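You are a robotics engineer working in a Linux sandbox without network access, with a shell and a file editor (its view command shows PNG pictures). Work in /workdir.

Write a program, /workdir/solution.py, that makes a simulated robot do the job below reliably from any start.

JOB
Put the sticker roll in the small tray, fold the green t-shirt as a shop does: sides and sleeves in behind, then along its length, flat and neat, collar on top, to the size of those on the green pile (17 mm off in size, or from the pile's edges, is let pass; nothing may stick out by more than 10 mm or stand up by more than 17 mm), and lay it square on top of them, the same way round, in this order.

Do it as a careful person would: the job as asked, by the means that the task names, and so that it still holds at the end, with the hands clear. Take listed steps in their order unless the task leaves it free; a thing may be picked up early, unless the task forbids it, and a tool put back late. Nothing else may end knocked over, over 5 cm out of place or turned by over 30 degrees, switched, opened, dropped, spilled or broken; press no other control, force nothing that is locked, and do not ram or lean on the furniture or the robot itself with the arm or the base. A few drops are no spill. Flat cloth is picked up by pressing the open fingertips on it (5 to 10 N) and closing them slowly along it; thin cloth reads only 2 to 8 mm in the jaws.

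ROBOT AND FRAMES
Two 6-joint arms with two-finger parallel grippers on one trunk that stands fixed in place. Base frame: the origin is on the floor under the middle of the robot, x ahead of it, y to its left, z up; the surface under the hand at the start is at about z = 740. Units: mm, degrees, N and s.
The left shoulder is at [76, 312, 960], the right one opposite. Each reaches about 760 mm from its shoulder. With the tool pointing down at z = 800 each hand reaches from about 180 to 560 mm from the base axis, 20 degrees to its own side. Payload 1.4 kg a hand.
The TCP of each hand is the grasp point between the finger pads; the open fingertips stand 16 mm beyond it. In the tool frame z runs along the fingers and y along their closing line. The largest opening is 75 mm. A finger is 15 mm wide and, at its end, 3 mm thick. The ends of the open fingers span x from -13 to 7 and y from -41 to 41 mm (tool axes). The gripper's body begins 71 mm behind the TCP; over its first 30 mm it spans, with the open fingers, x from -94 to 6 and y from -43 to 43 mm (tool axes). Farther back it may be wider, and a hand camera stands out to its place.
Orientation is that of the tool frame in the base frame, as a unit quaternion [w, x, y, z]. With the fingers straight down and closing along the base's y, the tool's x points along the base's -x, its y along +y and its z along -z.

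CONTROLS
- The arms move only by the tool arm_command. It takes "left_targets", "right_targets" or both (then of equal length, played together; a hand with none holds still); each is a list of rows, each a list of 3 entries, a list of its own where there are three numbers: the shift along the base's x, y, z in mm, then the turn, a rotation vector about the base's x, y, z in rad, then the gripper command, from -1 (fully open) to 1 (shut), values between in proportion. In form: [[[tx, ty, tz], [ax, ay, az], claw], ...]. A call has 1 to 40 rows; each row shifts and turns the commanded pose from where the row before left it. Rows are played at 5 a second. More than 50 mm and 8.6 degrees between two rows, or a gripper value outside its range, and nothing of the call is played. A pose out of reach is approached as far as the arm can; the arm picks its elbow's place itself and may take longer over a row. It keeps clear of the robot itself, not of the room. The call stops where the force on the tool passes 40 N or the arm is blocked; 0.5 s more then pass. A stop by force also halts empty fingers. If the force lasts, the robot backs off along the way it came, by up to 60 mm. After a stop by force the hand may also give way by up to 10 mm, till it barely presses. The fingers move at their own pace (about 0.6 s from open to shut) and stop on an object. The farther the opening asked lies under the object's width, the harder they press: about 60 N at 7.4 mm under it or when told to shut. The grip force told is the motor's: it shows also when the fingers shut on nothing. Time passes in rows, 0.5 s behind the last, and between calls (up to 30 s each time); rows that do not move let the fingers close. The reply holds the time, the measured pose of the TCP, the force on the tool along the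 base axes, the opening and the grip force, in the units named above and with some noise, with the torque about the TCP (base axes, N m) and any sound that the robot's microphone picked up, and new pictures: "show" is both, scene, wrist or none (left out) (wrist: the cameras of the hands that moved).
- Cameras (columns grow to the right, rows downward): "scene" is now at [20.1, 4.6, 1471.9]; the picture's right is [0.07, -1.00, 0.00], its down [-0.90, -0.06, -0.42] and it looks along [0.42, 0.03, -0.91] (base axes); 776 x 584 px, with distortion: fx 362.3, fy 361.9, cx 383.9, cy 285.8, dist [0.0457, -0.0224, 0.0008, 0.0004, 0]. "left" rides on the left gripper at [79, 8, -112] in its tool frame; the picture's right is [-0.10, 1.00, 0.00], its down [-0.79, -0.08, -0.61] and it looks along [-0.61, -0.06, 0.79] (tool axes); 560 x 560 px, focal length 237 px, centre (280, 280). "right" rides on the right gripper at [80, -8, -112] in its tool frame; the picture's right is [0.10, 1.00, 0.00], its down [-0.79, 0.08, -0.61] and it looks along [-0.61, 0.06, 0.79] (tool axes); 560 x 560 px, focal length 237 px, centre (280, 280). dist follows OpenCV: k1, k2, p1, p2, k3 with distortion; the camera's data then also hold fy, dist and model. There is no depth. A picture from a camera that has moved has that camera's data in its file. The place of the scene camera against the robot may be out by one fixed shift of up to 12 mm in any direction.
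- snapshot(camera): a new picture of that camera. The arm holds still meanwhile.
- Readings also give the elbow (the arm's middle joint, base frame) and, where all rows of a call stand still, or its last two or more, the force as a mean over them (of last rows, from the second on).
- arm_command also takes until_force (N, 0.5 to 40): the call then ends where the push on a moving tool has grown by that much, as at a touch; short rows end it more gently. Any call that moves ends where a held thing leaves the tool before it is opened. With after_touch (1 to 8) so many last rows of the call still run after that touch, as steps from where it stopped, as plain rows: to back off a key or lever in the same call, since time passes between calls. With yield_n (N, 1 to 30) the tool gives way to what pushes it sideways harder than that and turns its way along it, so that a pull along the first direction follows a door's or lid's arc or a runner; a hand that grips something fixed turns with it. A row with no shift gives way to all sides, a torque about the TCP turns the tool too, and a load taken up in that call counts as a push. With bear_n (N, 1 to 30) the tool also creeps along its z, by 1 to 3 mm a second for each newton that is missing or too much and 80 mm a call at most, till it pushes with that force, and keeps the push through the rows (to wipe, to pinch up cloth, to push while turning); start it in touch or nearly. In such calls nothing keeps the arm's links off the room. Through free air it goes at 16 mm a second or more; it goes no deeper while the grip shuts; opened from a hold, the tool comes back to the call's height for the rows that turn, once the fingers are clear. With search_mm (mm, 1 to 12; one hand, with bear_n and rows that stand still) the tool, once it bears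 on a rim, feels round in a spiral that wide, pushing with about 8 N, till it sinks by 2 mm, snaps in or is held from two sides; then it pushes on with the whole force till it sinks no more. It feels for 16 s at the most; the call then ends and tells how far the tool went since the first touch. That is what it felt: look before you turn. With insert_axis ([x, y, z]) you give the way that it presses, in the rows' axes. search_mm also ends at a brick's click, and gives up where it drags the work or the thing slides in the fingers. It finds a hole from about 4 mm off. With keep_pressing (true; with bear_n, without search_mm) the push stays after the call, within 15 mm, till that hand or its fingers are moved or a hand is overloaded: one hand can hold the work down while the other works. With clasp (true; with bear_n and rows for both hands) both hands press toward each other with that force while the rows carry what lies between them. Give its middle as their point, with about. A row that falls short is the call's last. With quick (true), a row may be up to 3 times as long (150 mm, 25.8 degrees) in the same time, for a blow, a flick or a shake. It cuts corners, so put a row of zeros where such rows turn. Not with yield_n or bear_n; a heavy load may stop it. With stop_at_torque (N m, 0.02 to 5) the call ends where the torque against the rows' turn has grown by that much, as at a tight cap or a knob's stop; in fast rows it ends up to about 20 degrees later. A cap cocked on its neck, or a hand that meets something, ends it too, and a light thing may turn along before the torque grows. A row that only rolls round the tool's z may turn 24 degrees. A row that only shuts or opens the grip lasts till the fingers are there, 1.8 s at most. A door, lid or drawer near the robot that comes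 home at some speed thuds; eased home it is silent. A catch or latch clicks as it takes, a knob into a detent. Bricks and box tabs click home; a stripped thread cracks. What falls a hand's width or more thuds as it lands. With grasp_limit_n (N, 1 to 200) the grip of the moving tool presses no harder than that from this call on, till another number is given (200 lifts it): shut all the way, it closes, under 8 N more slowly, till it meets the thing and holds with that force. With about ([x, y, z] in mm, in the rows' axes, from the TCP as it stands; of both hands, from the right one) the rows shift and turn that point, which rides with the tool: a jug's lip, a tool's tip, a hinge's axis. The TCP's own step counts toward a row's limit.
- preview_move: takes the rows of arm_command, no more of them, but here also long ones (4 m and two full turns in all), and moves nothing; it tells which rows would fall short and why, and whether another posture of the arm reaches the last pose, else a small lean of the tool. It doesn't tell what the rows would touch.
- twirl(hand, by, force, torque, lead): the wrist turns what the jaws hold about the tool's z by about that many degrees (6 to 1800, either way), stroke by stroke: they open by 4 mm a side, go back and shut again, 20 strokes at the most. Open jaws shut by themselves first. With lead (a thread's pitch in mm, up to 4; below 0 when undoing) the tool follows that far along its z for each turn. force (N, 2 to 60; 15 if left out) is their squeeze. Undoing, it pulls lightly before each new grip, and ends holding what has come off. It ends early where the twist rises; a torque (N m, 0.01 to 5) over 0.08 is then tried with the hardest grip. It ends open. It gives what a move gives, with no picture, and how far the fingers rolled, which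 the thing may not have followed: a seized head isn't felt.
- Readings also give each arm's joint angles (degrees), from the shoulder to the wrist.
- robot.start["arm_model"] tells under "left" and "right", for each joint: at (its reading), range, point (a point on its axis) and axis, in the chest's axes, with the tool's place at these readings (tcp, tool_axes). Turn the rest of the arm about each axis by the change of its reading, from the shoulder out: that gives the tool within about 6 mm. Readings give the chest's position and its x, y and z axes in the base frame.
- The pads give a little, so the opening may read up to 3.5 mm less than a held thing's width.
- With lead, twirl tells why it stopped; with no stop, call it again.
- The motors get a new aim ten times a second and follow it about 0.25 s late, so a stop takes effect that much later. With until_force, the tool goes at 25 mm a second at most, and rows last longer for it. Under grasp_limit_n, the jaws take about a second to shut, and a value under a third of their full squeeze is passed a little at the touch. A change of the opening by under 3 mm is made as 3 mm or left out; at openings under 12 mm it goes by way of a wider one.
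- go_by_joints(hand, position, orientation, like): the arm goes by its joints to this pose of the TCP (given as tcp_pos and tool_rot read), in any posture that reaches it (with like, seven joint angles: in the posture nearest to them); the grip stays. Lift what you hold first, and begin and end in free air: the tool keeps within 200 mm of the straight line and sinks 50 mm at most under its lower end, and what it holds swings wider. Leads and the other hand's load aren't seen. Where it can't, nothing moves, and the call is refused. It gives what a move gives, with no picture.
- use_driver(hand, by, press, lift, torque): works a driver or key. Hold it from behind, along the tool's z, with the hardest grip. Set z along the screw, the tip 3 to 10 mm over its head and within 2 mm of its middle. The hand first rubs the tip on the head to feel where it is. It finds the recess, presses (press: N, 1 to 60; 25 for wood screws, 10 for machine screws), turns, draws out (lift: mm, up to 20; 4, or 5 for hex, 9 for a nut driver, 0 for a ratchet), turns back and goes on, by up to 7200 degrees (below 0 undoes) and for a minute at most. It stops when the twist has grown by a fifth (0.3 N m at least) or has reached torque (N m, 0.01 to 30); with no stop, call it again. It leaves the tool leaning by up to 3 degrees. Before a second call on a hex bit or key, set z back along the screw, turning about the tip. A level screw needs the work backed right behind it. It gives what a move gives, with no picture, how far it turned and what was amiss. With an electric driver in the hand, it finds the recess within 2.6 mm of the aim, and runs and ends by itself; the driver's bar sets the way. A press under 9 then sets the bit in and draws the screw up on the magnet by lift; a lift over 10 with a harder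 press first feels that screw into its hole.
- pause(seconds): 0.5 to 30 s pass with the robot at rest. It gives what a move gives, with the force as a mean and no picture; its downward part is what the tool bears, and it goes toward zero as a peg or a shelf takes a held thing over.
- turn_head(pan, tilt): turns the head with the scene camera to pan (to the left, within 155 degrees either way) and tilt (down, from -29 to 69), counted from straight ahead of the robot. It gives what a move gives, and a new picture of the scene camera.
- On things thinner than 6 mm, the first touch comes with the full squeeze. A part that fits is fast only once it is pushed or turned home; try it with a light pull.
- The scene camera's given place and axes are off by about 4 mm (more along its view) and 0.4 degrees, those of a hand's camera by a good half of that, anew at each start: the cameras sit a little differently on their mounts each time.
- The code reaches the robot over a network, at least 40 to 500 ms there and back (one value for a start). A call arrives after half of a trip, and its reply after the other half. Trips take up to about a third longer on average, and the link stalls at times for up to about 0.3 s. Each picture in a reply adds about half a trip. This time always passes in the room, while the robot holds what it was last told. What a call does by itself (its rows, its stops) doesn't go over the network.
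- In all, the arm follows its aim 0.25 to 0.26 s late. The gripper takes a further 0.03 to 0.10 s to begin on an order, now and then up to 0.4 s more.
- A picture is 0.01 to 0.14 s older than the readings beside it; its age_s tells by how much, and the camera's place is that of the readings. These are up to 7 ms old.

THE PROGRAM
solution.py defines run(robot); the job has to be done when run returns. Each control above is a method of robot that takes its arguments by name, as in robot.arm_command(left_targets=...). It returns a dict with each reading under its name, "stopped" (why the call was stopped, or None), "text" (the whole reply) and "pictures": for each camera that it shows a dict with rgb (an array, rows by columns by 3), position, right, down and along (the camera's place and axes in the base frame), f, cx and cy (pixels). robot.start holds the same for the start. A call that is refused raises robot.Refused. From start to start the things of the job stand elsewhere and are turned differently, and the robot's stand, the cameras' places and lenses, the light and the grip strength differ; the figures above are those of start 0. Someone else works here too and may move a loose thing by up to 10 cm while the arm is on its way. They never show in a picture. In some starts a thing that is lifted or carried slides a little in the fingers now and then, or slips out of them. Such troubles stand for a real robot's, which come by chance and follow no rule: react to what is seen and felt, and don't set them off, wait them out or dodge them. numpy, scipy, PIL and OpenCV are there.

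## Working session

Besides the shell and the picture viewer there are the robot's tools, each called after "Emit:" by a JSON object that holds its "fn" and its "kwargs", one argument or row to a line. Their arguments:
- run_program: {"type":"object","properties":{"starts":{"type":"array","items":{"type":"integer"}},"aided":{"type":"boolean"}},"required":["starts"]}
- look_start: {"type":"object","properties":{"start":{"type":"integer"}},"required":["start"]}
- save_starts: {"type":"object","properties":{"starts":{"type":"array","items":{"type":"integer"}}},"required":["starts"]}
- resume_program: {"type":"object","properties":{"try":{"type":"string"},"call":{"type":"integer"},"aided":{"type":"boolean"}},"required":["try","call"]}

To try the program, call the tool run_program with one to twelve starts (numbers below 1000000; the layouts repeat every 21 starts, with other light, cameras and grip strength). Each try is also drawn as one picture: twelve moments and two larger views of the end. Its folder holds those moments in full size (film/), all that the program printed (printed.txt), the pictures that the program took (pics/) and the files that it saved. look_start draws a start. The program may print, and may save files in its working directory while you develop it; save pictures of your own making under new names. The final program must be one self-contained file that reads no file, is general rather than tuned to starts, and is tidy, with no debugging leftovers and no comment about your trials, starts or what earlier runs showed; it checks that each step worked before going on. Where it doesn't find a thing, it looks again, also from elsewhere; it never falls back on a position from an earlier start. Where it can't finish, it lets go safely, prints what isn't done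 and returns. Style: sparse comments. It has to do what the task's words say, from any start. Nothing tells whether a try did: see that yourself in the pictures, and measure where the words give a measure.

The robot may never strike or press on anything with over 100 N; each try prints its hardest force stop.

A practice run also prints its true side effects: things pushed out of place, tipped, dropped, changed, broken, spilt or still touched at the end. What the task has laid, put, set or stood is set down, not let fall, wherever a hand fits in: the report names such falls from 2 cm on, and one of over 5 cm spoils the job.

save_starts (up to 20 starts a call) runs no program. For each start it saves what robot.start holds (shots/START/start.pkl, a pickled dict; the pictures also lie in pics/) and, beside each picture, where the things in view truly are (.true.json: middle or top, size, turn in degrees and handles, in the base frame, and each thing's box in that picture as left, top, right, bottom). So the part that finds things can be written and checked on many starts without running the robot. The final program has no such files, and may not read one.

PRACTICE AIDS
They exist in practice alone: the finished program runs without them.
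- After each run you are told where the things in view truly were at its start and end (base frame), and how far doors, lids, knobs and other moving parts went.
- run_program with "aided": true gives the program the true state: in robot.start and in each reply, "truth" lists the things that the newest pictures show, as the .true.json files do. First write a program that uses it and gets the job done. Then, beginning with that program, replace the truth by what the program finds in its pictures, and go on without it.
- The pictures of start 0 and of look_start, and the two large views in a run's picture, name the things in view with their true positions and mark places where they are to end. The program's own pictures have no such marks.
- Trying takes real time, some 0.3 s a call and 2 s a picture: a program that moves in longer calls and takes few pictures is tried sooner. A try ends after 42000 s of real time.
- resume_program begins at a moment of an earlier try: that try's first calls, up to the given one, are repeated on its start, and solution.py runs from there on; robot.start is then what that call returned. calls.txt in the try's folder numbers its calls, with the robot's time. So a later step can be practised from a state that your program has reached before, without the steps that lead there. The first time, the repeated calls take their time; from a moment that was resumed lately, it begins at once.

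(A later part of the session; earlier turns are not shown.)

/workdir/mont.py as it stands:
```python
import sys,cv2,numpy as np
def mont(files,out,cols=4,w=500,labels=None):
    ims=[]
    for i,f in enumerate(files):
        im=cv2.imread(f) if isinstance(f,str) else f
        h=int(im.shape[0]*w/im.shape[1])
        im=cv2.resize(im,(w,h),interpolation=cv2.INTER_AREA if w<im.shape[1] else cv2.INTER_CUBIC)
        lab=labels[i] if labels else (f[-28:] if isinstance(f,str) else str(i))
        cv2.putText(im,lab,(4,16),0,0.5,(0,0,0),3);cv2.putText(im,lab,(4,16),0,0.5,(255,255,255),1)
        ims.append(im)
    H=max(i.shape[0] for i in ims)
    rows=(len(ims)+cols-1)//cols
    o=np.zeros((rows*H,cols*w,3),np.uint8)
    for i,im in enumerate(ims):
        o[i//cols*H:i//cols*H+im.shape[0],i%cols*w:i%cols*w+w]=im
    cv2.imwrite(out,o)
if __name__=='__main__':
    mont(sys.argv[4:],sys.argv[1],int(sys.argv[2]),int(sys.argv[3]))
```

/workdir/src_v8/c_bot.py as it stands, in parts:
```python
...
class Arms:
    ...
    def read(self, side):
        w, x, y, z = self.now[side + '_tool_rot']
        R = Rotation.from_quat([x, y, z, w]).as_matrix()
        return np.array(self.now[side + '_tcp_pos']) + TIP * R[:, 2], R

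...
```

Emit:
{"fn": "run_program", "kwargs": {
  "starts": [0,2,5,8,9,10,11,12,14,15,16,19],
  "aided": true
}}

```text
start 0: the program ran to its end; ended at 285 s after 197 calls; force stops 0; side effects: none; picture: runs/034_start0/film.png
truly, at the start (base frame, mm): sticker roll middle [529.0, 326.0, 754.0], turned 89.0 degrees; green t-shirt middle [449.0, 51.0, 742.0], its own corners (two of the hem, then the upper outer ends) [[615.0, 283.0, 742.0], [282.0, 283.0, 742.0], [196.0, -63.0, 743.0], [701.0, -63.0, 743.0]], the middle of its top edge [448.0, -151.0, 742.0], 100% lying open; folded green t-shirt middle [395.0, -293.0, 771.0], turned -88.0 degrees; folded green t-shirt middle [396.0, -287.0, 750.0], turned -91.0 degrees; small tray middle [611.0, -279.0, 751.0], turned 167.0 degrees
truly, at the end (base frame, mm): sticker roll middle [529.0, 326.0, 754.0], turned 89.0 degrees; prize dish top [611.0, -279.0, 744.0], turned 167.0 degrees; green t-shirt middle [390.0, -275.0, 792.0], its own corners (two of the hem, then the upper outer ends) [[482.0, -229.0, 788.0], [485.0, -315.0, 786.0], [429.0, -203.0, 796.0], [450.0, -308.0, 797.0]], the middle of its top edge [500.0, -260.0, 786.0], 29% lying open; folded green t-shirt middle [395.0, -280.0, 771.0], turned -86.0 degrees; folded green t-shirt middle [396.0, -272.0, 750.0], turned -87.0 degrees

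start 2: the program ran to its end; ended at 222 s after 195 calls; force stops 0; side effects: prize pile was pushed out of place; picture: runs/034_start2/film.png
truly, at the start (base frame, mm): sticker roll middle [323.0, 312.0, 754.0], turned 46.0 degrees; prize dish top [631.0, -318.0, 744.0], turned -166.0 degrees; green t-shirt middle [405.0, 5.0, 742.0], its own corners (two of the hem, then the upper outer ends) [[525.0, 264.0, 742.0], [198.0, 202.0, 742.0], [179.0, -155.0, 743.0], [675.0, -60.0, 743.0]], the middle of its top edge [443.0, -194.0, 742.0], 100% lying open; folded green t-shirt middle [423.0, -343.0, 771.0], turned -85.0 degrees; folded green t-shirt middle [421.0, -342.0, 750.0], turned -88.0 degrees
truly, at the end (base frame, mm): sticker roll middle [323.0, 312.0, 754.0], turned 46.0 degrees; prize dish top [631.0, -318.0, 744.0], turned -166.0 degrees; green t-shirt middle [342.0, -244.0, 795.0], its own corners (two of the hem, then the upper outer ends) [[423.0, -199.0, 791.0], [436.0, -242.0, 793.0], [366.0, -164.0, 792.0], [399.0, -288.0, 803.0]], the middle of its top edge [449.0, -220.0, 791.0], 25% lying open; folded green t-shirt middle [354.0, -243.0, 771.0], turned -76.0 degrees; folded green t-shirt middle [388.0, -254.0, 750.0], turned -80.0 degrees

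start 5: the program ran to its end; ended at 290 s after 166 calls; force stops 0; side effects: prize pile was pushed out of place; picture: runs/034_start5/film.png
truly, at the start (base frame, mm): sticker roll middle [315.0, 269.0, 754.0], turned -128.0 degrees; prize dish top [649.0, -321.0, 744.0], turned -179.0 degrees; green t-shirt middle [435.0, 8.0, 742.0], its own corners (two of the hem, then the upper outer ends) [[566.0, 261.0, 742.0], [237.0, 214.0, 742.0], [201.0, -141.0, 743.0], [701.0, -70.0, 743.0]], the middle of its top edge [463.0, -193.0, 742.0], 100% lying open; folded green t-shirt middle [443.0, -347.0, 771.0], turned -85.0 degrees; folded green t-shirt middle [441.0, -345.0, 750.0], turned -88.0 degrees; small tray middle [649.0, -321.0, 751.0], turned -179.0 degrees
truly, at the end (base frame, mm): sticker roll middle [315.0, 269.0, 754.0], turned -128.0 degrees; prize dish top [649.0, -321.0, 744.0], turned -179.0 degrees; green t-shirt middle [417.0, -246.0, 794.0], its own corners (two of the hem, then the upper outer ends) [[510.0, -208.0, 787.0], [495.0, -266.0, 795.0], [454.0, -180.0, 794.0], [480.0, -280.0, 804.0]], the middle of its top edge [523.0, -223.0, 783.0], 26% lying open; folded green t-shirt middle [424.0, -244.0, 771.0], turned -83.0 degrees; folded green t-shirt middle [425.0, -241.0, 750.0], turned -84.0 degrees

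start 8: the program ran to its end; ended at 225 s after 168 calls; force stops 0; side effects: prize pile was pushed out of place; picture: runs/034_start8/film.png
truly, at the start (base frame, mm): sticker roll middle [394.0, 363.0, 754.0], turned -121.0 degrees; prize dish top [657.0, -303.0, 744.0], turned -180.0 degrees; green t-shirt middle [455.0, 59.0, 742.0], its own corners (two of the hem, then the upper outer ends) [[603.0, 303.0, 742.0], [271.0, 277.0, 742.0], [212.0, -75.0, 743.0], [715.0, -36.0, 743.0]], the middle of its top edge [470.0, -143.0, 742.0], 100% lying open; folded green t-shirt middle [450.0, -291.0, 771.0], turned -91.0 degrees; folded green t-shirt middle [448.0, -290.0, 750.0], turned -94.0 degrees; small tray middle [657.0, -303.0, 751.0], turned -180.0 degrees
truly, at the end (base frame, mm): sticker roll middle [394.0, 363.0, 754.0], turned -121.0 degrees; prize dish top [657.0, -303.0, 744.0], turned -180.0 degrees; green t-shirt middle [429.0, -229.0, 793.0], its own corners (two of the hem, then the upper outer ends) [[519.0, -196.0, 788.0], [511.0, -250.0, 796.0], [479.0, -164.0, 798.0], [493.0, -264.0, 798.0]], the middle of its top edge [537.0, -242.0, 783.0], 27% lying open; folded green t-shirt middle [431.0, -235.0, 771.0], turned -86.0 degrees; folded green t-shirt middle [434.0, -232.0, 750.0], turned -87.0 degrees

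start 9: the program ran to its end; ended at 276 s after 164 calls; force stops 0; side effects: prize pile was pushed out of place; picture: runs/034_start9/film.png
truly, at the start (base frame, mm): sticker roll middle [525.0, 240.0, 754.0], turned -62.0 degrees; prize dish top [646.0, -423.0, 744.0], turned -176.0 degrees; green t-shirt middle [422.0, -74.0, 742.0], its own corners (two of the hem, then the upper outer ends) [[554.0, 179.0, 742.0], [224.0, 132.0, 742.0], [188.0, -223.0, 743.0], [688.0, -152.0, 743.0]], the middle of its top edge [450.0, -275.0, 742.0], 100% lying open; folded green t-shirt middle [437.0, -443.0, 771.0], turned -81.0 degrees; folded green t-shirt middle [437.0, -437.0, 750.0], turned -84.0 degrees; footstool leg middle [567.0, 572.0, 619.0], turned -176.0 degrees; small tray middle [646.0, -423.0, 751.0], turned -176.0 degrees
truly, at the end (base frame, mm): sticker roll middle [525.0, 240.0, 754.0], turned -62.0 degrees; prize dish top [646.0, -423.0, 744.0], turned -176.0 degrees; green t-shirt middle [397.0, -292.0, 792.0], its own corners (two of the hem, then the upper outer ends) [[479.0, -237.0, 788.0], [472.0, -312.0, 792.0], [460.0, -243.0, 792.0], [465.0, -304.0, 800.0]], the middle of its top edge [507.0, -267.0, 783.0], 30% lying open; folded green t-shirt middle [408.0, -286.0, 771.0], turned -82.0 degrees; folded green t-shirt middle [409.0, -280.0, 750.0], turned -81.0 degrees

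start 10: the program ran to its end; ended at 216 s after 168 calls; force stops 0; side effects: none; picture: runs/034_start10/film.png
truly, at the start (base frame, mm): sticker roll middle [374.0, 333.0, 754.0], turned -78.0 degrees; prize dish top [632.0, -282.0, 744.0], turned -170.0 degrees; green t-shirt middle [417.0, 49.0, 742.0], its own corners (two of the hem, then the upper outer ends) [[546.0, 304.0, 742.0], [217.0, 252.0, 742.0], [186.0, -104.0, 743.0], [685.0, -25.0, 743.0]], the middle of its top edge [449.0, -151.0, 742.0], 100% lying open; folded green t-shirt middle [428.0, -297.0, 771.0], turned -84.0 degrees; folded green t-shirt middle [426.0, -295.0, 750.0], turned -87.0 degrees; small tray middle [632.0, -282.0, 751.0], turned -170.0 degrees
truly, at the end (base frame, mm): sticker roll middle [374.0, 333.0, 754.0], turned -78.0 degrees; prize dish top [632.0, -282.0, 744.0], turned -170.0 degrees; green t-shirt middle [412.0, -262.0, 793.0], its own corners (two of the hem, then the upper outer ends) [[500.0, -199.0, 787.0], [512.0, -247.0, 790.0], [461.0, -212.0, 792.0], [489.0, -273.0, 796.0]], the middle of its top edge [521.0, -262.0, 793.0], 27% lying open; folded green t-shirt middle [417.0, -267.0, 771.0], turned -80.0 degrees; folded green t-shirt middle [419.0, -261.0, 750.0], turned -81.0 degrees

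start 11: the program ran to its end; ended at 249 s after 166 calls; force stops 0; side effects: prize pile was pushed out of place; picture: runs/034_start11/film.png
truly, at the start (base frame, mm): sticker roll middle [457.0, 261.0, 754.0], turned -150.0 degrees; prize dish top [637.0, -403.0, 744.0], turned 180.0 degrees; green t-shirt middle [438.0, -67.0, 742.0], its own corners (two of the hem, then the upper outer ends) [[587.0, 177.0, 742.0], [255.0, 152.0, 742.0], [195.0, -200.0, 743.0], [698.0, -162.0, 743.0]], the middle of its top edge [453.0, -269.0, 742.0], 100% lying open; folded green t-shirt middle [423.0, -410.0, 771.0], turned -95.0 degrees; folded green t-shirt middle [421.0, -412.0, 750.0], turned -98.0 degrees
truly, at the end (base frame, mm): sticker roll middle [457.0, 261.0, 754.0], turned -150.0 degrees; prize dish top [637.0, -403.0, 744.0], turned 180.0 degrees; green t-shirt middle [414.0, -264.0, 794.0], its own corners (two of the hem, then the upper outer ends) [[506.0, -213.0, 786.0], [500.0, -308.0, 785.0], [481.0, -223.0, 792.0], [480.0, -296.0, 800.0]], the middle of its top edge [520.0, -278.0, 783.0], 28% lying open; folded green t-shirt middle [426.0, -265.0, 771.0], turned -95.0 degrees; folded green t-shirt middle [425.0, -267.0, 750.0], turned -95.0 degrees

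start 12: the program ran to its end; ended at 241 s after 168 calls; force stops 0; side effects: prize pile was pushed out of place; picture: runs/034_start12/film.png
truly, at the start (base frame, mm): sticker roll middle [368.0, 304.0, 754.0], turned 178.0 degrees; prize dish top [658.0, -322.0, 744.0], turned -177.0 degrees; green t-shirt middle [437.0, 29.0, 742.0], its own corners (two of the hem, then the upper outer ends) [[572.0, 281.0, 742.0], [242.0, 238.0, 742.0], [202.0, -117.0, 743.0], [702.0, -52.0, 743.0]], the middle of its top edge [463.0, -172.0, 742.0], 100% lying open; folded green t-shirt middle [448.0, -333.0, 771.0], turned -85.0 degrees; folded green t-shirt middle [446.0, -330.0, 750.0], turned -87.0 degrees
truly, at the end (base frame, mm): sticker roll middle [368.0, 304.0, 754.0], turned 178.0 degrees; prize dish top [658.0, -322.0, 744.0], turned -177.0 degrees; green t-shirt middle [413.0, -248.0, 793.0], its own corners (two of the hem, then the upper outer ends) [[502.0, -198.0, 786.0], [511.0, -259.0, 790.0], [445.0, -175.0, 794.0], [471.0, -290.0, 800.0]], the middle of its top edge [518.0, -233.0, 783.0], 25% lying open; folded green t-shirt middle [418.0, -249.0, 771.0], turned -81.0 degrees; folded green t-shirt middle [421.0, -243.0, 750.0], turned -83.0 degrees

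start 14: the program ran to its end; ended at 228 s after 158 calls; force stops 0; side effects: prize pile was pushed out of place; picture: runs/034_start14/film.png
truly, at the start (base frame, mm): sticker roll middle [501.0, 201.0, 754.0], turned -74.0 degrees; green t-shirt middle [487.0, -137.0, 742.0], its own corners (two of the hem, then the upper outer ends) [[661.0, 90.0, 742.0], [328.0, 100.0, 742.0], [232.0, -244.0, 743.0], [736.0, -259.0, 743.0]], the middle of its top edge [481.0, -339.0, 742.0], 100% lying open; folded green t-shirt middle [446.0, -491.0, 771.0], turned -96.0 degrees; folded green t-shirt middle [445.0, -489.0, 750.0], turned -99.0 degrees
truly, at the end (base frame, mm): sticker roll middle [501.0, 201.0, 754.0], turned -74.0 degrees; prize dish top [650.0, -519.0, 744.0], turned 174.0 degrees; green t-shirt middle [434.0, -306.0, 794.0], its own corners (two of the hem, then the upper outer ends) [[526.0, -292.0, 786.0], [526.0, -328.0, 796.0], [477.0, -238.0, 793.0], [497.0, -341.0, 806.0]], the middle of its top edge [538.0, -310.0, 784.0], 26% lying open; folded green t-shirt middle [439.0, -306.0, 771.0], turned -91.0 degrees; folded green t-shirt middle [441.0, -303.0, 750.0], turned -93.0 degrees

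start 15: the program ran to its end; ended at 226 s after 165 calls; force stops 0; side effects: none; picture: runs/034_start15/film.png
truly, at the start (base frame, mm): sticker roll middle [477.0, 339.0, 754.0], turned 177.0 degrees; prize dish top [601.0, -375.0, 744.0], turned 168.0 degrees; green t-shirt middle [447.0, 44.0, 742.0], its own corners (two of the hem, then the upper outer ends) [[618.0, 272.0, 742.0], [285.0, 279.0, 742.0], [192.0, -66.0, 743.0], [697.0, -76.0, 743.0]], the middle of its top edge [443.0, -159.0, 742.0], 100% lying open; folded green t-shirt middle [394.0, -313.0, 771.0], turned -96.0 degrees; folded green t-shirt middle [392.0, -311.0, 750.0], turned -98.0 degrees
truly, at the end (base frame, mm): sticker roll middle [477.0, 339.0, 754.0], turned 177.0 degrees; prize dish top [601.0, -375.0, 744.0], turned 168.0 degrees; green t-shirt middle [384.0, -270.0, 793.0], its own corners (two of the hem, then the upper outer ends) [[456.0, -254.0, 798.0], [473.0, -297.0, 790.0], [432.0, -217.0, 799.0], [453.0, -310.0, 799.0]], the middle of its top edge [492.0, -278.0, 783.0], 27% lying open; folded green t-shirt middle [389.0, -268.0, 771.0], turned -92.0 degrees; folded green t-shirt middle [392.0, -265.0, 750.0], turned -94.0 degrees

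start 16: the program ran to its end; ended at 265 s after 164 calls; force stops 0; side effects: none; picture: runs/034_start16/film.png
truly, at the start (base frame, mm): sticker roll middle [454.0, 321.0, 754.0], turned 3.0 degrees; prize dish top [642.0, -269.0, 744.0], turned -175.0 degrees; green t-shirt middle [419.0, 39.0, 742.0], its own corners (two of the hem, then the upper outer ends) [[548.0, 294.0, 742.0], [219.0, 243.0, 742.0], [186.0, -112.0, 743.0], [685.0, -36.0, 743.0]], the middle of its top edge [449.0, -161.0, 742.0], 100% lying open; folded green t-shirt middle [430.0, -314.0, 771.0], turned -75.0 degrees; folded green t-shirt middle [429.0, -305.0, 750.0], turned -78.0 degrees; small tray middle [642.0, -269.0, 751.0], turned -175.0 degrees
truly, at the end (base frame, mm): sticker roll middle [454.0, 321.0, 754.0], turned 3.0 degrees; prize dish top [642.0, -269.0, 744.0], turned -175.0 degrees; green t-shirt middle [418.0, -291.0, 792.0], its own corners (two of the hem, then the upper outer ends) [[495.0, -200.0, 789.0], [507.0, -300.0, 794.0], [464.0, -234.0, 790.0], [480.0, -310.0, 795.0]], the middle of its top edge [525.0, -281.0, 784.0], 29% lying open; folded green t-shirt middle [422.0, -296.0, 771.0], turned -74.0 degrees; folded green t-shirt middle [423.0, -289.0, 750.0], turned -75.0 degrees

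start 19: the program ran to its end; ended at 247 s after 167 calls; force stops 0; side effects: prize pile was pushed out of place; picture: runs/034_start19/film.png
truly, at the start (base frame, mm): sticker roll middle [358.0, 361.0, 754.0], turned -148.0 degrees; prize dish top [657.0, -239.0, 744.0], turned -175.0 degrees; green t-shirt middle [427.0, 90.0, 742.0], its own corners (two of the hem, then the upper outer ends) [[555.0, 345.0, 742.0], [226.0, 293.0, 742.0], [196.0, -63.0, 743.0], [694.0, 17.0, 743.0]], the middle of its top edge [459.0, -110.0, 742.0], 100% lying open; folded green t-shirt middle [462.0, -289.0, 771.0], turned -82.0 degrees; folded green t-shirt middle [461.0, -284.0, 750.0], turned -84.0 degrees
truly, at the end (base frame, mm): sticker roll middle [358.0, 361.0, 754.0], turned -148.0 degrees; prize dish top [657.0, -239.0, 744.0], turned -175.0 degrees; green t-shirt middle [431.0, -239.0, 793.0], its own corners (two of the hem, then the upper outer ends) [[503.0, -204.0, 789.0], [525.0, -243.0, 788.0], [469.0, -171.0, 798.0], [494.0, -271.0, 797.0]], the middle of its top edge [541.0, -226.0, 783.0], 27% lying open; folded green t-shirt middle [436.0, -243.0, 771.0], turned -79.0 degrees; folded green t-shirt middle [437.0, -236.0, 750.0], turned -80.0 degrees
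```

```bash
cd /workdir; python3 sum.py 034 f; python3 pk.py 034 d_down0_scene,end_f; cat runs/034*/printed.txt
```

```text
0 third 44 back 0 a 4.2/3.4 b 3.4/3.8 w[171,166,167,168,177] sp-1 own[39,-23,68,-54] 
  c 6.5/4.9 d 7.2/6.5 d 7.2/6.8 LAY 2 7 W184 LAY 5 6 W202 
   f top809 [[-107,-87],[-97,88],[105,-78],[89,108]] W186 hem[45,-41] sl[74,-32] n[106,13]
2 third 44 back 1 a 2.7/3.5 b 3.8/3.9 w[163,162,158,161,171] sp-3 own[13,-24,72,-53] 
  c 6.4/6.7 d 6.7/7.4 d 6.5/6.4 LAY 7 2 W176 
   f top821 [[-101,-83],[-109,74],[92,-85],[89,86]] W171 hem[26,-19] sl[74,-55] n[98,-1]
5 third 54 back 0 a 3.3/2.6 b 3.7/3.7 w[168,168,168,169,182] sp0 own[30,-10,72,-39] 
  c 7.0/5.2 d 7.0/6.7 d 8.1/8.5 LAY 8 7 W186 LAY 6 6 W198 
   f top814 [[-96,-89],[-102,75],[92,-92],[85,106]] W198 hem[25,-30] sl[60,-43] n[101,9]
8 third 54 back 1 a 3.8/2.8 b 3.8/3.5 w[164,166,168,168,182] sp-5 own[14,-15,73,-42] 
  c 4.9/7.0 d 6.6/6.6 d 7.3/6.6 LAY 0 -12 W180 LAY 5 0 W187 
   f top813 [[-105,-77],[-95,91],[90,-102],[97,97]] W199 hem[33,-21] sl[67,-33] n[105,-14]
9 third 44 back 0 a 3.5/3.5 b 3.5/3.5 w[168,171,174,176,186] sp-5 own[24,-27,49,-52] 
  c 6.2/6.2 d 6.2/7.0 d 7.0/6.6 LAY 3 14 W207 LAY 8 6 W207 
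   f top811 [[-113,-97],[-118,78],[95,-105],[77,110]] W215 hem[39,-35] sl[35,-26] n[101,5]
10 third 44 back 1 a 3.8/3.8 b 3.2/3.8 w[166,164,166,171,182] sp-10 own[8,-21,63,-34] 
  c 5.1/5.1 d 7.0/7.3 d 7.0/7.3 LAY 5 -12 W197 LAY 4 6 W207 
   f top815 [[-99,-82],[-108,79],[78,-105],[78,110]] W215 hem[53,3] sl[47,-18] n[103,-13]
11 third 54 back 0 a 3.7/3.5 b 3.5/3.7 w[173,169,169,171,179] sp-10 own[31,-17,68,-33] 
  c 6.2/5.3 d 6.4/6.8 d 7.7/7.7 LAY 9 7 W202 LAY 6 2 W209 
   f top812 [[-108,-92],[-111,77],[87,-103],[78,105]] W208 hem[59,-36] sl[47,-26] n[95,-5]
12 third 54 back 1 a 3.8/3.2 b 3.5/3.8 w[170,166,168,166,171] sp-7 own[21,-24,75,-49] 
  c 6.4/6.7 d 7.2/7.0 d 8.4/8.4 LAY 5 -6 W183 LAY 5 -2 W185 
   f top813 [[-105,-85],[-93,86],[92,-88],[86,94]] W182 hem[37,-24] sl[69,-49] n[101,0]
14 third 44 back 0 a 4.0/3.8 b 3.8/3.8 w[172,165,165,169,178] sp-11 own[20,-27,67,-48] 
  c 5.2/7.0 d 6.8/6.8 d 7.0/6.8 LAY 9 -3 W172 
   f top815 [[-99,-90],[-106,73],[98,-90],[83,99]] W189 hem[16,-20] sl[69,-34] n[99,-2]
15 third 44 back 1 a 4.0/3.2 b 3.6/4.0 w[166,161,159,161,176] sp0 own[17,-21,80,-41] 
  c 5.4/5.4 d 6.5/6.8 d 6.8/7.2 LAY 5 6 W190 LAY 4 -2 W195 
   f top811 [[-104,-85],[-103,75],[95,-97],[91,96]] W193 hem[16,-26] sl[52,-40] n[103,-6] preview1
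16 third 54 back 0 a 3.6/3.2 b 3.6/4.0 w[179,177,179,179,180] sp-6 own[30,-27,56,-47] 
  c 6.8/5.4 d 7.6/6.8 d 7.6/6.8 LAY -8 -20 W209 LAY 6 1 W202 
   f top813 [[-104,-79],[-84,102],[86,-103],[91,100]] W203 hem[72,-27] sl[48,-29] n[103,-14]
19 third 54 back 1 a 0.6/3.4 a 4.0 b 3.4/3.2 w[159,165,168,170,180] sp1 own[12,-36,68,-44] 
  c 5.5/6.3 d 6.5/6.7 d 6.8/7.8 LAY 3 1 W188 
   f top811 [[-103,-75],[-97,91],[93,-93],[104,88]] W181 hem[25,-17] sl[64,-39] n[106,-3]
```

View /workdir/pics/m3.png

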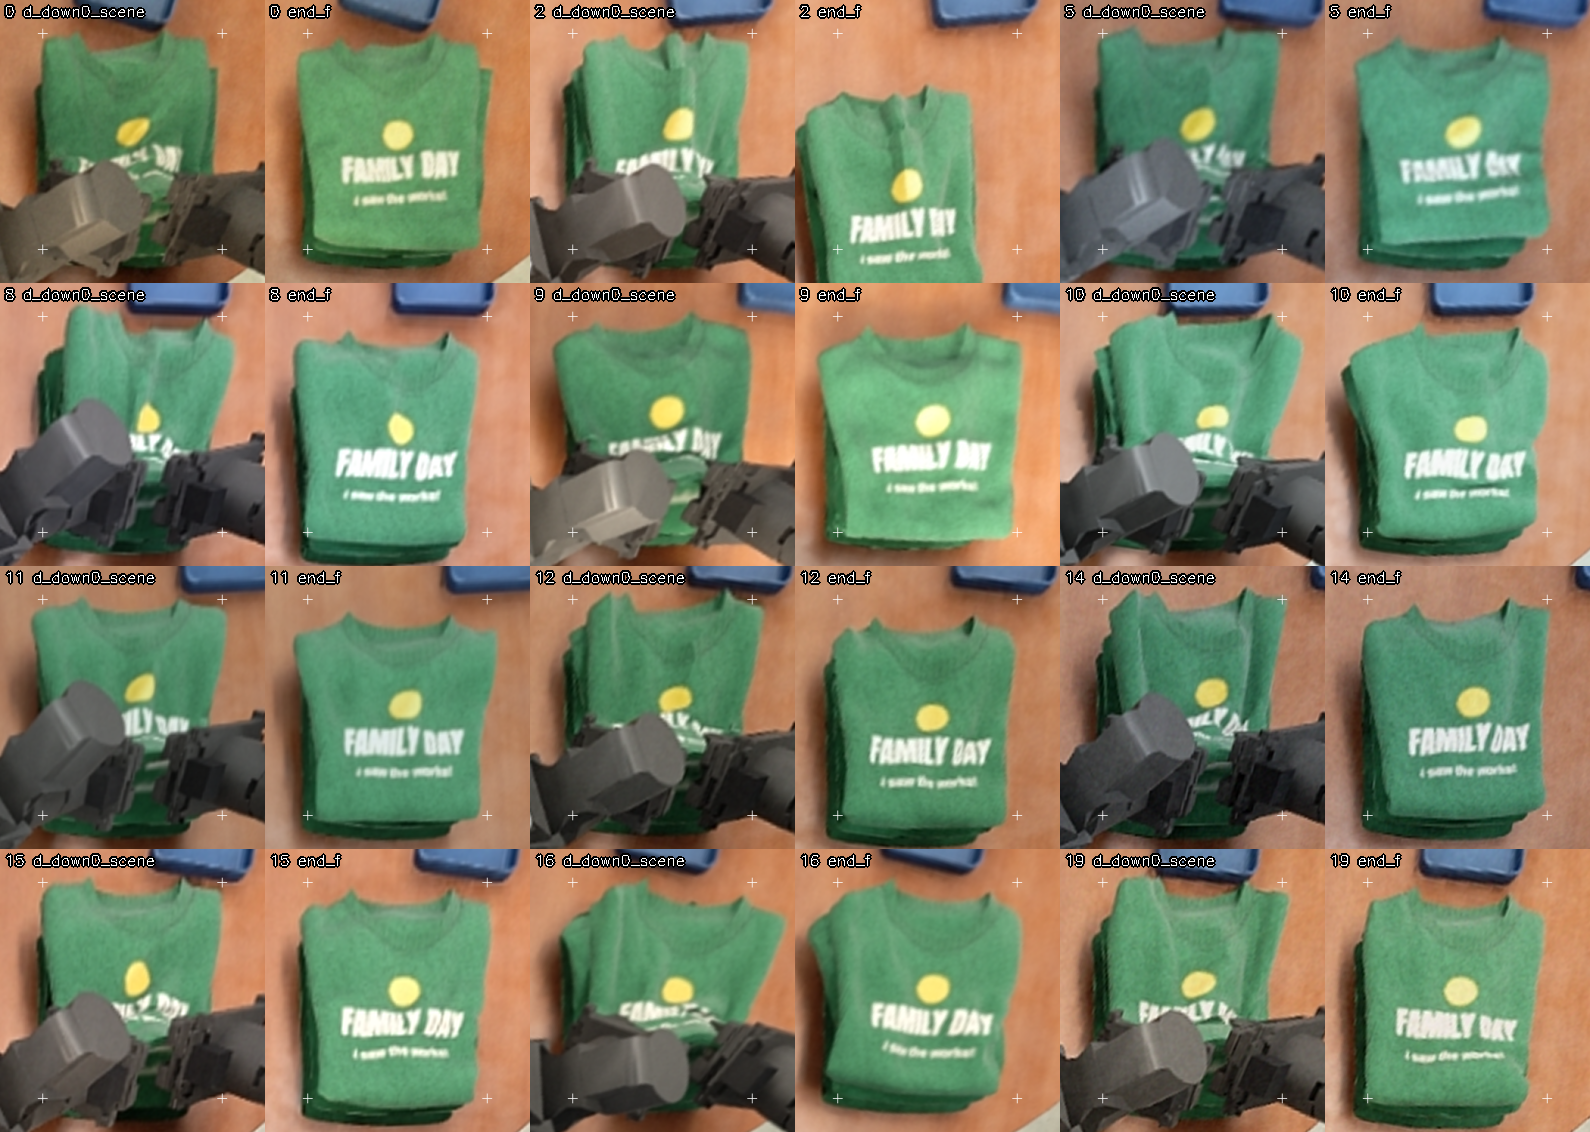

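```bash
cd /workdir; for k in 2 8 12; do echo == $k; grep -v "^    off\|miss" runs/034_start$k/log.txt | awk '/^LAY/{n++} {a[NR]=$0; if(/^LAY/) l=NR} END{for(i=l-4;i<l+12;i++) print a[i]}' | cut -c1-250; done
```

```text
== 2
 t166.1 w3796 n19 L [525, -203, 942] F[-3, 4, -1] w6.4 R [539, -298, 941] F[-3, 2, -1] w6.4 [('l', 70, 38, 33), ('r', -68, 25, -28)]  
 t170.3 w4056 n16 L [376, -225, 803] F[2, -1, 2] w6.4 R [384, -320, 799] F[2, 1, 1] w6.4 [('l', 64, 31, 44), ('r', -68, 22, -43)]  
PACK down top 846.0 [[-87, -77], [-86, 74], [89, -83], [88, 85]] own [[79, 25], [77, -19], [29, 72], [30, -56]] neck [98, -1]
  emblem 86
LAY 7 2 W176
 t171.8 w4188 n1 L [368, -227, 802] F[2, 0, 2] w6.4 R [377, -321, 798] F[2, 0, -2] w6.4 [('l', 63, 31, 45), ('r', -69, 23, -43)]  
 t173.0 w4268 n2 L [367, -228, 803] F[1, 0, 2] w28.4 R [377, -322, 798] F[1, 0, 0] w28.4 [('l', 63, 31, 45), ('r', -69, 23, -43)]  
 t174.1 w4315 n2 L [373, -227, 807] F[-1, 3, 1] w46.2 R [381, -321, 803] F[1, -1, -3] w46.4 [('l', 63, 31, 46), ('r', -69, 24, -43)]  
PACK open top 840.0 [[-101, -81], [-104, 71], [85, -84], [83, 86]] own [[73, 25], [72, -20], [24, 72], [26, -57]] neck [92, -2]
 t177.8 w4490 n11 L [278, -162, 859] F[2, -4, -2] w46.4 R [309, -406, 866] F[0, -2, -1] w46.4 [('l', 65, 30, 45), ('r', -93, 20, -40)]  
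 t178.8 w4492 n1 L [275, -154, 873] F[1, 0, -2] w46.4 R [308, -408, 882] F[0, 0, -2] w46.4 [('l', 66, 29, 44), ('r', -94, 19, -40)]  
 t180.2 w4496 n3 L [268, -58, 867] F[0, -3, 0] w46.4 R [303, -502, 883] F[-1, 2, -1] w46.4 [('l', 68, 27, 44), ('r', -107, 18, -39)]  
 t185.1 w4506 n20 L [223, 525, 924] F[-2, -3, -2] w46.4 R [227, -524, 929] F[1, -1, 0] w46.4 [('l', -171, -2, 0), ('r', 171, -1, 0)]  
END top 825.0 [[-99, -83], [-107, 73], [95, -80], [89, 88]] own [[80, 27], [80, -17], [31, 74], [35, -55]] neck [99, 2] centre [-11, 2] e pile [354, -243] 14
 t189.4 w4518 n16 R [342, -212, 892] F[-2, -2, -1] w60.4 [('r', -84, 0, 0)]  
 t191.2 w4552 n5 R [342, -212, 792] F[-1, 2, 10] w60.5 [('r', -82, -1, 0)]  
== 8
 t171.7 w4252 n4 L [563, -189, 936] F[4, -5, 1] w7.3 R [569, -272, 942] F[-4, 2, -2] w6.6 [('l', 64, 38, 36), ('r', -71, 23, -30)]  
 t175.9 w4555 n17 L [407, -197, 801] F[1, -1, 1] w7.3 R [413, -283, 797] F[0, 2, 2] w6.6 [('l', 62, 30, 44), ('r', -65, 20, -43)]  
PACK down top 851.0 [[-70, -77], [-67, 93], [98, -98], [101, 96]] own [[96, 32], [84, -20], [57, 68], [66, -33]] neck [112, -10]
  emblem 84
LAY 5 0 W187
 t177.3 w4663 n1 L [406, -197, 800] F[1, -3, 0] w7.3 R [408, -283, 794] F[2, 2, -1] w6.6 [('l', 62, 30, 44), ('r', -65, 20, -43)]  
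 t178.7 w4739 n2 L [407, -196, 799] F[1, -1, 1] w28.3 R [409, -287, 795] F[1, 1, -1] w27.6 [('l', 62, 30, 44), ('r', -65, 20, -43)]  
 t179.8 w4779 n2 L [412, -194, 803] F[-1, 1, 2] w46.2 R [411, -286, 798] F[0, -1, -2] w45.5 [('l', 62, 30, 45), ('r', -65, 20, -44)]  
PACK open top 839.0 [[-81, -76], [-79, 91], [96, -100], [102, 95]] own [[95, 30], [82, -21], [56, 67], [64, -34]] neck [110, -12]
 t182.8 w4858 n11 L [325, -120, 856] F[0, -1, -1] w46.2 R [331, -362, 859] F[-1, 2, -1] w45.5 [('l', 64, 29, 45), ('r', -78, 18, -43)]  
 t183.7 w4860 n1 L [322, -112, 873] F[2, -2, -1] w46.2 R [329, -363, 882] F[0, 1, -1] w45.5 [('l', 66, 28, 45), ('r', -79, 18, -43)]  
 t185.1 w4862 n3 L [318, -16, 869] F[1, -4, -2] w46.2 R [324, -456, 879] F[0, 2, 0] w45.5 [('l', 69, 27, 44), ('r', -93, 17, -43)]  
 t189.5 w4872 n18 L [225, 525, 926] F[-1, -1, 0] w46.2 R [227, -522, 930] F[-2, 2, -1] w45.5 [('l', -170, -1, 1), ('r', 171, 0, 0)]  
END top 820.0 [[-102, -76], [-94, 90], [94, -98], [99, 96]] own [[92, 32], [80, -19], [53, 68], [61, -32]] neck [109, -11] centre [-1, 6] e pile [431, -235] 4
 t193.5 w4881 n15 R [373, -179, 892] F[-3, -2, -2] w59.5 [('r', -90, -1, 0)]  
 t195.2 w4907 n5 R [373, -177, 789] F[-1, 0, 2] w59.5 [('r', -88, 0, 0)]  
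== 12
 t181.9 w4411 n4 L [548, -190, 944] F[-3, 2, -1] w8.1 R [556, -280, 945] F[-4, 0, -2] w8.1 [('l', 73, 35, 33), ('r', -64, 26, -29)]  
 t186.1 w4760 n16 L [397, -215, 803] F[2, -2, 1] w8.1 R [405, -306, 798] F[1, 0, 4] w8.1 [('l', 67, 29, 46), ('r', -63, 22, -43)]  
PACK down top 843.0 [[-72, -75], [-67, 85], [99, -82], [96, 96]] own [[98, 44], [95, -17], [42, 77], [48, -42]] neck [107, 7]
  emblem 92
LAY 5 -2 W185
 t187.9 w4882 n1 L [391, -217, 802] F[2, -1, 0] w8.1 R [401, -306, 797] F[1, 1, 0] w8.1 [('l', 66, 29, 46), ('r', -64, 23, -43)]  
 t189.2 w4959 n2 L [390, -217, 801] F[1, -1, 1] w28.1 R [403, -306, 799] F[1, 1, 1] w28.1 [('l', 66, 29, 46), ('r', -63, 22, -44)]  
 t190.4 w5011 n2 L [393, -217, 804] F[0, 0, 1] w46.1 R [406, -304, 803] F[0, 0, -1] w46.1 [('l', 66, 29, 47), ('r', -63, 23, -44)]  
PACK open top 835.0 [[-80, -74], [-82, 84], [98, -81], [92, 96]] own [[94, 44], [92, -17], [39, 76], [45, -41]] neck [102, 8]
 t193.3 w5110 n9 L [301, -156, 856] F[1, -4, -2] w46.1 R [332, -390, 862] F[2, 1, -3] w46.1 [('l', 67, 28, 47), ('r', -85, 22, -42)]  
 t194.8 w5113 n1 L [302, -151, 872] F[1, -1, -2] w46.1 R [327, -391, 880] F[1, -2, 0] w46.1 [('l', 69, 27, 48), ('r', -86, 22, -42)]  
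 t196.4 w5117 n3 L [301, -59, 868] F[0, -3, -1] w46.1 R [323, -484, 876] F[0, 0, 0] w46.1 [('l', 71, 26, 48), ('r', -101, 21, -41)]  
 t201.2 w5128 n19 L [227, 521, 924] F[-3, -2, -2] w46.1 R [225, -520, 927] F[-3, 2, -2] w46.1 [('l', -170, -1, 1), ('r', 171, 0, 1)]  
END top 817.0 [[-100, -84], [-90, 84], [98, -87], [92, 90]] own [[94, 37], [91, -24], [39, 69], [45, -49]] neck [102, 1] centre [-4, 3] e pile [418, -249] 9
 t205.7 w5139 n15 R [354, -204, 889] F[-3, -1, -1] w60.3 [('r', -84, 0, 1)]  
 t207.7 w5170 n5 R [356, -203, 791] F[-2, 0, 7] w60.0 [('r', -82, -1, 0)]  
```

```bash
cd /workdir; python3 - <<'E'
import cv2
from mont import mont
fs=['runs/034_start%d/d_open_%s.png'%(k,c) for k in (0,2) for c in ('left','right','scene')]
mont([cv2.imread(f) for f in fs],'pics/m1.png',3,520,fs)
E
```

```text
(no output)
```

View /workdir/pics/m1.png

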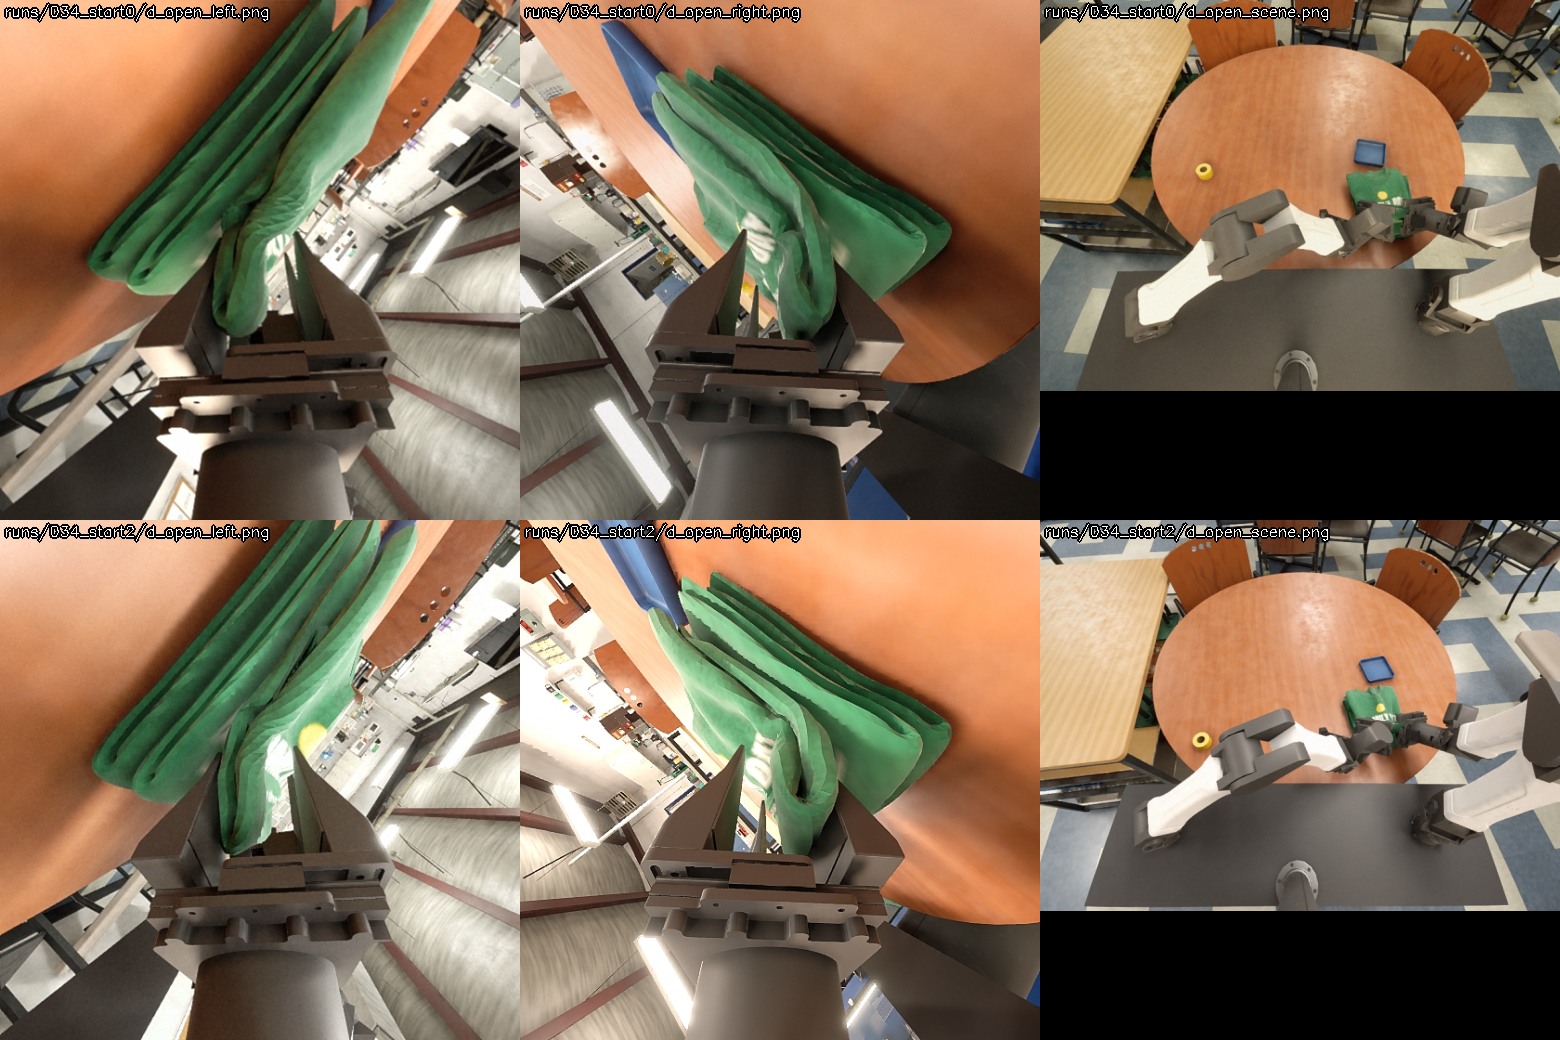

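```bash
cd /workdir; cat > t51.py <<'E'
import sys,glob,re,ast,numpy as np
for n in sys.argv[1:]:
 for d in sorted(glob.glob('runs/%s_*'%n),key=lambda d:int(re.findall(r'\d+',d)[-1])):
    T=re.sub(r'np\.float64\(([^)]*)\)',r'\1',open(d+'/log.txt').read()); L=T.split('\n')
    try:
        x,y,h=map(float,re.findall(r'FRAME (.*)',T)[-1].split())
        def get(l): return np.array(ast.literal_eval(l[l.index('[['):l.index(']]')+2])+[ast.literal_eval(re.findall(r'neck (\[.*?\])',l)[0])],float)
        a=get([l for l in L if l.startswith('PACK open')][-1]); dn=get([l for l in L if l.startswith('PACK down')][-1])
        e=[l for l in L if l.startswith('END top')][0]
    except IndexError: continue
    b=get(e); px,py,ph=map(float,re.findall(r'pile \[(.*), (.*)\] (.*)',e)[0])
    R=lambda h:np.array([[np.cos(np.radians(h)),np.sin(np.radians(h))],[-np.sin(np.radians(h)),np.cos(np.radians(h))]])
    b2=(b@R(ph)+[px-x,py-y])@R(h).T
    lay=[l for l in L if l.startswith('LAY')][-1]
    print(d[-7:],re.findall(r'PARAM.*(\{.*)',T)[0],'pile in frame',(np.array([px-x,py-y])@R(h).T).round(),round(ph-h),'fold t',a[:2,1].mean().round(),'->',b2[:2,1].mean().round(),'sh t',dn[2:4,1].mean().round(),a[2:4,1].mean().round(),'->',b2[2:4,1].mean().round(),'neck',dn[4],a[4],b2[4].round(),lay,'W',dn[3,1]-dn[2,1],(b2[3,1]-b2[2,1]).round())
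E
python3 t51.py 034
```

```text
_start0 {'third': 44, 'back': 0} pile in frame [-5. -7.] -1 fold t -1.0 -> -4.0 sh t 5.0 6.0 -> 6.0 neck [107.   6.] [105.   5.] [104.   5.] LAY 5 6 W202 W 178.0 182.0
_start2 {'third': 44, 'back': 1} pile in frame [-61.  35.] 6 fold t -5.0 -> 19.0 sh t 1.0 1.0 -> 48.0 neck [98. -1.] [92. -2.] [37. 47.] LAY 7 2 W176 W 168.0 167.0
_start5 {'third': 54, 'back': 0} pile in frame [-9.  9.] -2 fold t 6.0 -> 5.0 sh t 12.0 12.0 -> 13.0 neck [98. 15.] [95. 15.] [94. 16.] LAY 6 6 W198 W 193.0 194.0
_start8 {'third': 54, 'back': 1} pile in frame [-13.   9.] 2 fold t 8.0 -> 13.0 sh t -1.0 -2.0 -> 12.0 neck [112. -10.] [110. -12.] [96.  3.] LAY 5 0 W187 W 194.0 194.0
_start9 {'third': 44, 'back': 0} pile in frame [10. -4.] -2 fold t -14.0 -> -10.0 sh t -8.0 -11.0 -> -7.0 neck [124.  -5.] [117.  -9.] [115.  -5.] LAY 8 6 W207 W 213.0 215.0
start10 {'third': 44, 'back': 1} pile in frame [-8.  1.] 1 fold t -2.0 -> -2.0 sh t 4.0 2.0 -> 6.0 neck [104. -16.] [101. -16.] [96. -8.] LAY 4 6 W207 W 213.0 215.0
start11 {'third': 54, 'back': 0} pile in frame [-9.  6.] -1 fold t -2.0 -> 3.0 sh t 0.0 2.0 -> 4.0 neck [99. -3.] [93. -2.] [91.  0.] LAY 6 2 W209 W 207.0 209.0
start12 {'third': 54, 'back': 1} pile in frame [-14.  12.] 0 fold t 5.0 -> 11.0 sh t 7.0 8.0 -> 13.0 neck [107.   7.] [102.   8.] [88. 13.] LAY 5 -2 W185 W 178.0 177.0
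start14 {'third': 44, 'back': 0} pile in frame [-1.  1.] 0 fold t -2.0 -> -7.0 sh t 3.0 2.0 -> 3.0 neck [108.  -2.] [100.  -1.] [99. -1.] LAY 9 -3 W172 W 184.0 184.0
start15 {'third': 44, 'back': 1} pile in frame [-26.   7.] 0 fold t 4.0 -> 4.0 sh t -3.0 -2.0 -> 3.0 neck [89. -9.] [87. -8.] [81. -2.] LAY 4 -2 W195 W 190.0 191.0
start16 {'third': 54, 'back': 0} pile in frame [-2. -2.] -2 fold t 14.0 -> 12.0 sh t -12.0 -14.0 -> -11.0 neck [111. -21.] [106. -23.] [105. -20.] LAY 6 1 W202 W 191.0 191.0
start19 {'third': 54, 'back': 1} pile in frame [-23.   5.] -1 fold t 10.0 -> 14.0 sh t -4.0 -6.0 -> -2.0 neck [93. -3.] [95. -3.] [84. -1.] LAY 3 1 W188 W 175.0 179.0
```

```bash
cd /workdir; grep -n "def square_up" -A28 src_v6/d_cloth.py; grep -l SQUARE runs/*/log.txt | cut -d_ -f1 | sort | uniq -c; grep -l "def square_up" runs/*/solution.py | cut -d_ -f1 | sort | uniq -c
```

```text
243:def square_up(arms, pile, depth, half):
244-    R = tool(heading(-pile.v))
245-    for sign in (-1, 1):
246-        def place(t, z):
247-            return at(pile.middle + 42 * pile.u + sign * (t + 10) * pile.v + 3 * R[:, 0], z)
248-        arms.travel({'right': (place(130, 880), R)}, opening=55)
249-        arms.carry([({'right': place(t, z)}, {'right': R}) for t, z in ((130, 810), (130, 782 - depth))], step=25, level=True)
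250-        arms.carry([({'right': place(t, z)}, {'right': R}) for t, z in ((100, 782 - depth), (half, 786))], step=10, level=True, show='wrist')
251-        dbg_pics(arms, 'square%d' % (sign > 0), ['right'])
252-        arms.carry([({'right': place(t, z)}, {'right': R}) for t, z in ((125, 786), (130, 880))], step=25, level=True)
     12 runs/023
     12 runs/024
     12 runs/025
```

```bash
cd /workdir; for n in 023 024 025; do python3 sum.py $n 2>&1| cut -c1-200 | grep -v "^  c"; done | head -130; grep -n "square_up" -B6 -A6 runs/025_start*/solution.py | tail -30
```

```text
0 shoulder 160 cant 0 skew 1.5 sq 92
1 shoulder 168 cant 0 skew 3 sq 92
2 shoulder 160 cant 5 skew 4.5 sq 92
3 shoulder 168 cant 5 skew 1.5 sq 92
7 shoulder 160 cant 0 skew 3 sq 92
9 shoulder 168 cant 0 skew 4.5 sq 92
11 shoulder 160 cant 5 skew 1.5 sq 82
14 shoulder 168 cant 5 skew 3 sq 82
15 shoulder 160 cant 0 skew 4.5 sq 82
16 shoulder 168 cant 0 skew 1.5 sq 82
18 shoulder 160 cant 5 skew 3 sq 82
19 shoulder 168 cant 5 skew 4.5 sq 82
0 shoulder 160 cant 0 skew 1.5 sq 92
Traceback (most recent call last):
  File "/workdir/sum.py", line 15, in <module>
    C=ast.literal_eval(l[l.index('[['):l.index(']]')+2]); own=ast.literal_eval(re.findall(r'own (\[\[.*?\]\])',l)[0]); tag=re.findall(r'\] (\w) pile',l)[0]
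                                                                                                                           ~~~~~~~~~~~~~~~~~~~~~~~~~~~~~^^^
IndexError: list index out of range
Traceback (most recent call last):
  File "/workdir/sum.py", line 15, in <module>
    C=ast.literal_eval(l[l.index('[['):l.index(']]')+2]); own=ast.literal_eval(re.findall(r'own (\[\[.*?\]\])',l)[0]); tag=re.findall(r'\] (\w) pile',l)[0]
                                                                                                                           ~~~~~~~~~~~~~~~~~~~~~~~~~~~~~^^^
IndexError: list index out of range
runs/025_start4/solution.py-1241-        arms.travel({'right': (place(130, 880), R)}, opening=55)
runs/025_start4/solution.py-1242-        arms.carry([({'right': place(t, z)}, {'right': R}) for t, z in ((130, 810), (130, 782 - depth))], step=25, level=True)
--
runs/025_start7/solution.py-1230-        bent = give(side, *arms.pose(side), force)
runs/025_start7/solution.py-1231-        arms.nudge({side: -bent}, [60] * 3)
runs/025_start7/solution.py-1232-        arms.nudge({side: bent + np.r_[42 * UP, 0, 0, 0]}, [60] * 3)
runs/025_start7/solution.py-1233-    arms.move({side: (at(p, base + 110), R)})
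runs/025_start7/solution.py-1234-
runs/025_start7/solution.py-1235-
runs/025_start7/solution.py:1236:def square_up(arms, pile, depth, half):
runs/025_start7/solution.py-1237-    R = tool(heading(-pile.v))
runs/025_start7/solution.py-1238-    for sign in (-1, 1):
runs/025_start7/solution.py-1239-        def place(t, z):
runs/025_start7/solution.py-1240-            return at(pile.middle + 42 * pile.u + sign * (t + 10) * pile.v + 3 * R[:, 0], z)
runs/025_start7/solution.py-1241-        arms.travel({'right': (place(130, 880), R)}, opening=55)
runs/025_start7/solution.py-1242-        arms.carry([({'right': place(t, z)}, {'right': R}) for t, z in ((130, 810), (130, 782 - depth))], step=25, level=True)
--
runs/025_start8/solution.py-1230-        bent = give(side, *arms.pose(side), force)
runs/025_start8/solution.py-1231-        arms.nudge({side: -bent}, [60] * 3)
runs/025_start8/solution.py-1232-        arms.nudge({side: bent + np.r_[42 * UP, 0, 0, 0]}, [60] * 3)
runs/025_start8/solution.py-1233-    arms.move({side: (at(p, base + 110), R)})
runs/025_start8/solution.py-1234-
runs/025_start8/solution.py-1235-
runs/025_start8/solution.py:1236:def square_up(arms, pile, depth, half):
runs/025_start8/solution.py-1237-    R = tool(heading(-pile.v))
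runs/025_start8/solution.py-1238-    for sign in (-1, 1):
runs/025_start8/solution.py-1239-        def place(t, z):
runs/025_start8/solution.py-1240-            return at(pile.middle + 42 * pile.u + sign * (t + 10) * pile.v + 3 * R[:, 0], z)
runs/025_start8/solution.py-1241-        arms.travel({'right': (place(130, 880), R)}, opening=55)
runs/025_start8/solution.py-1242-        arms.carry([({'right': place(t, z)}, {'right': R}) for t, z in ((130, 810), (130, 782 - depth))], step=25, level=True)
```

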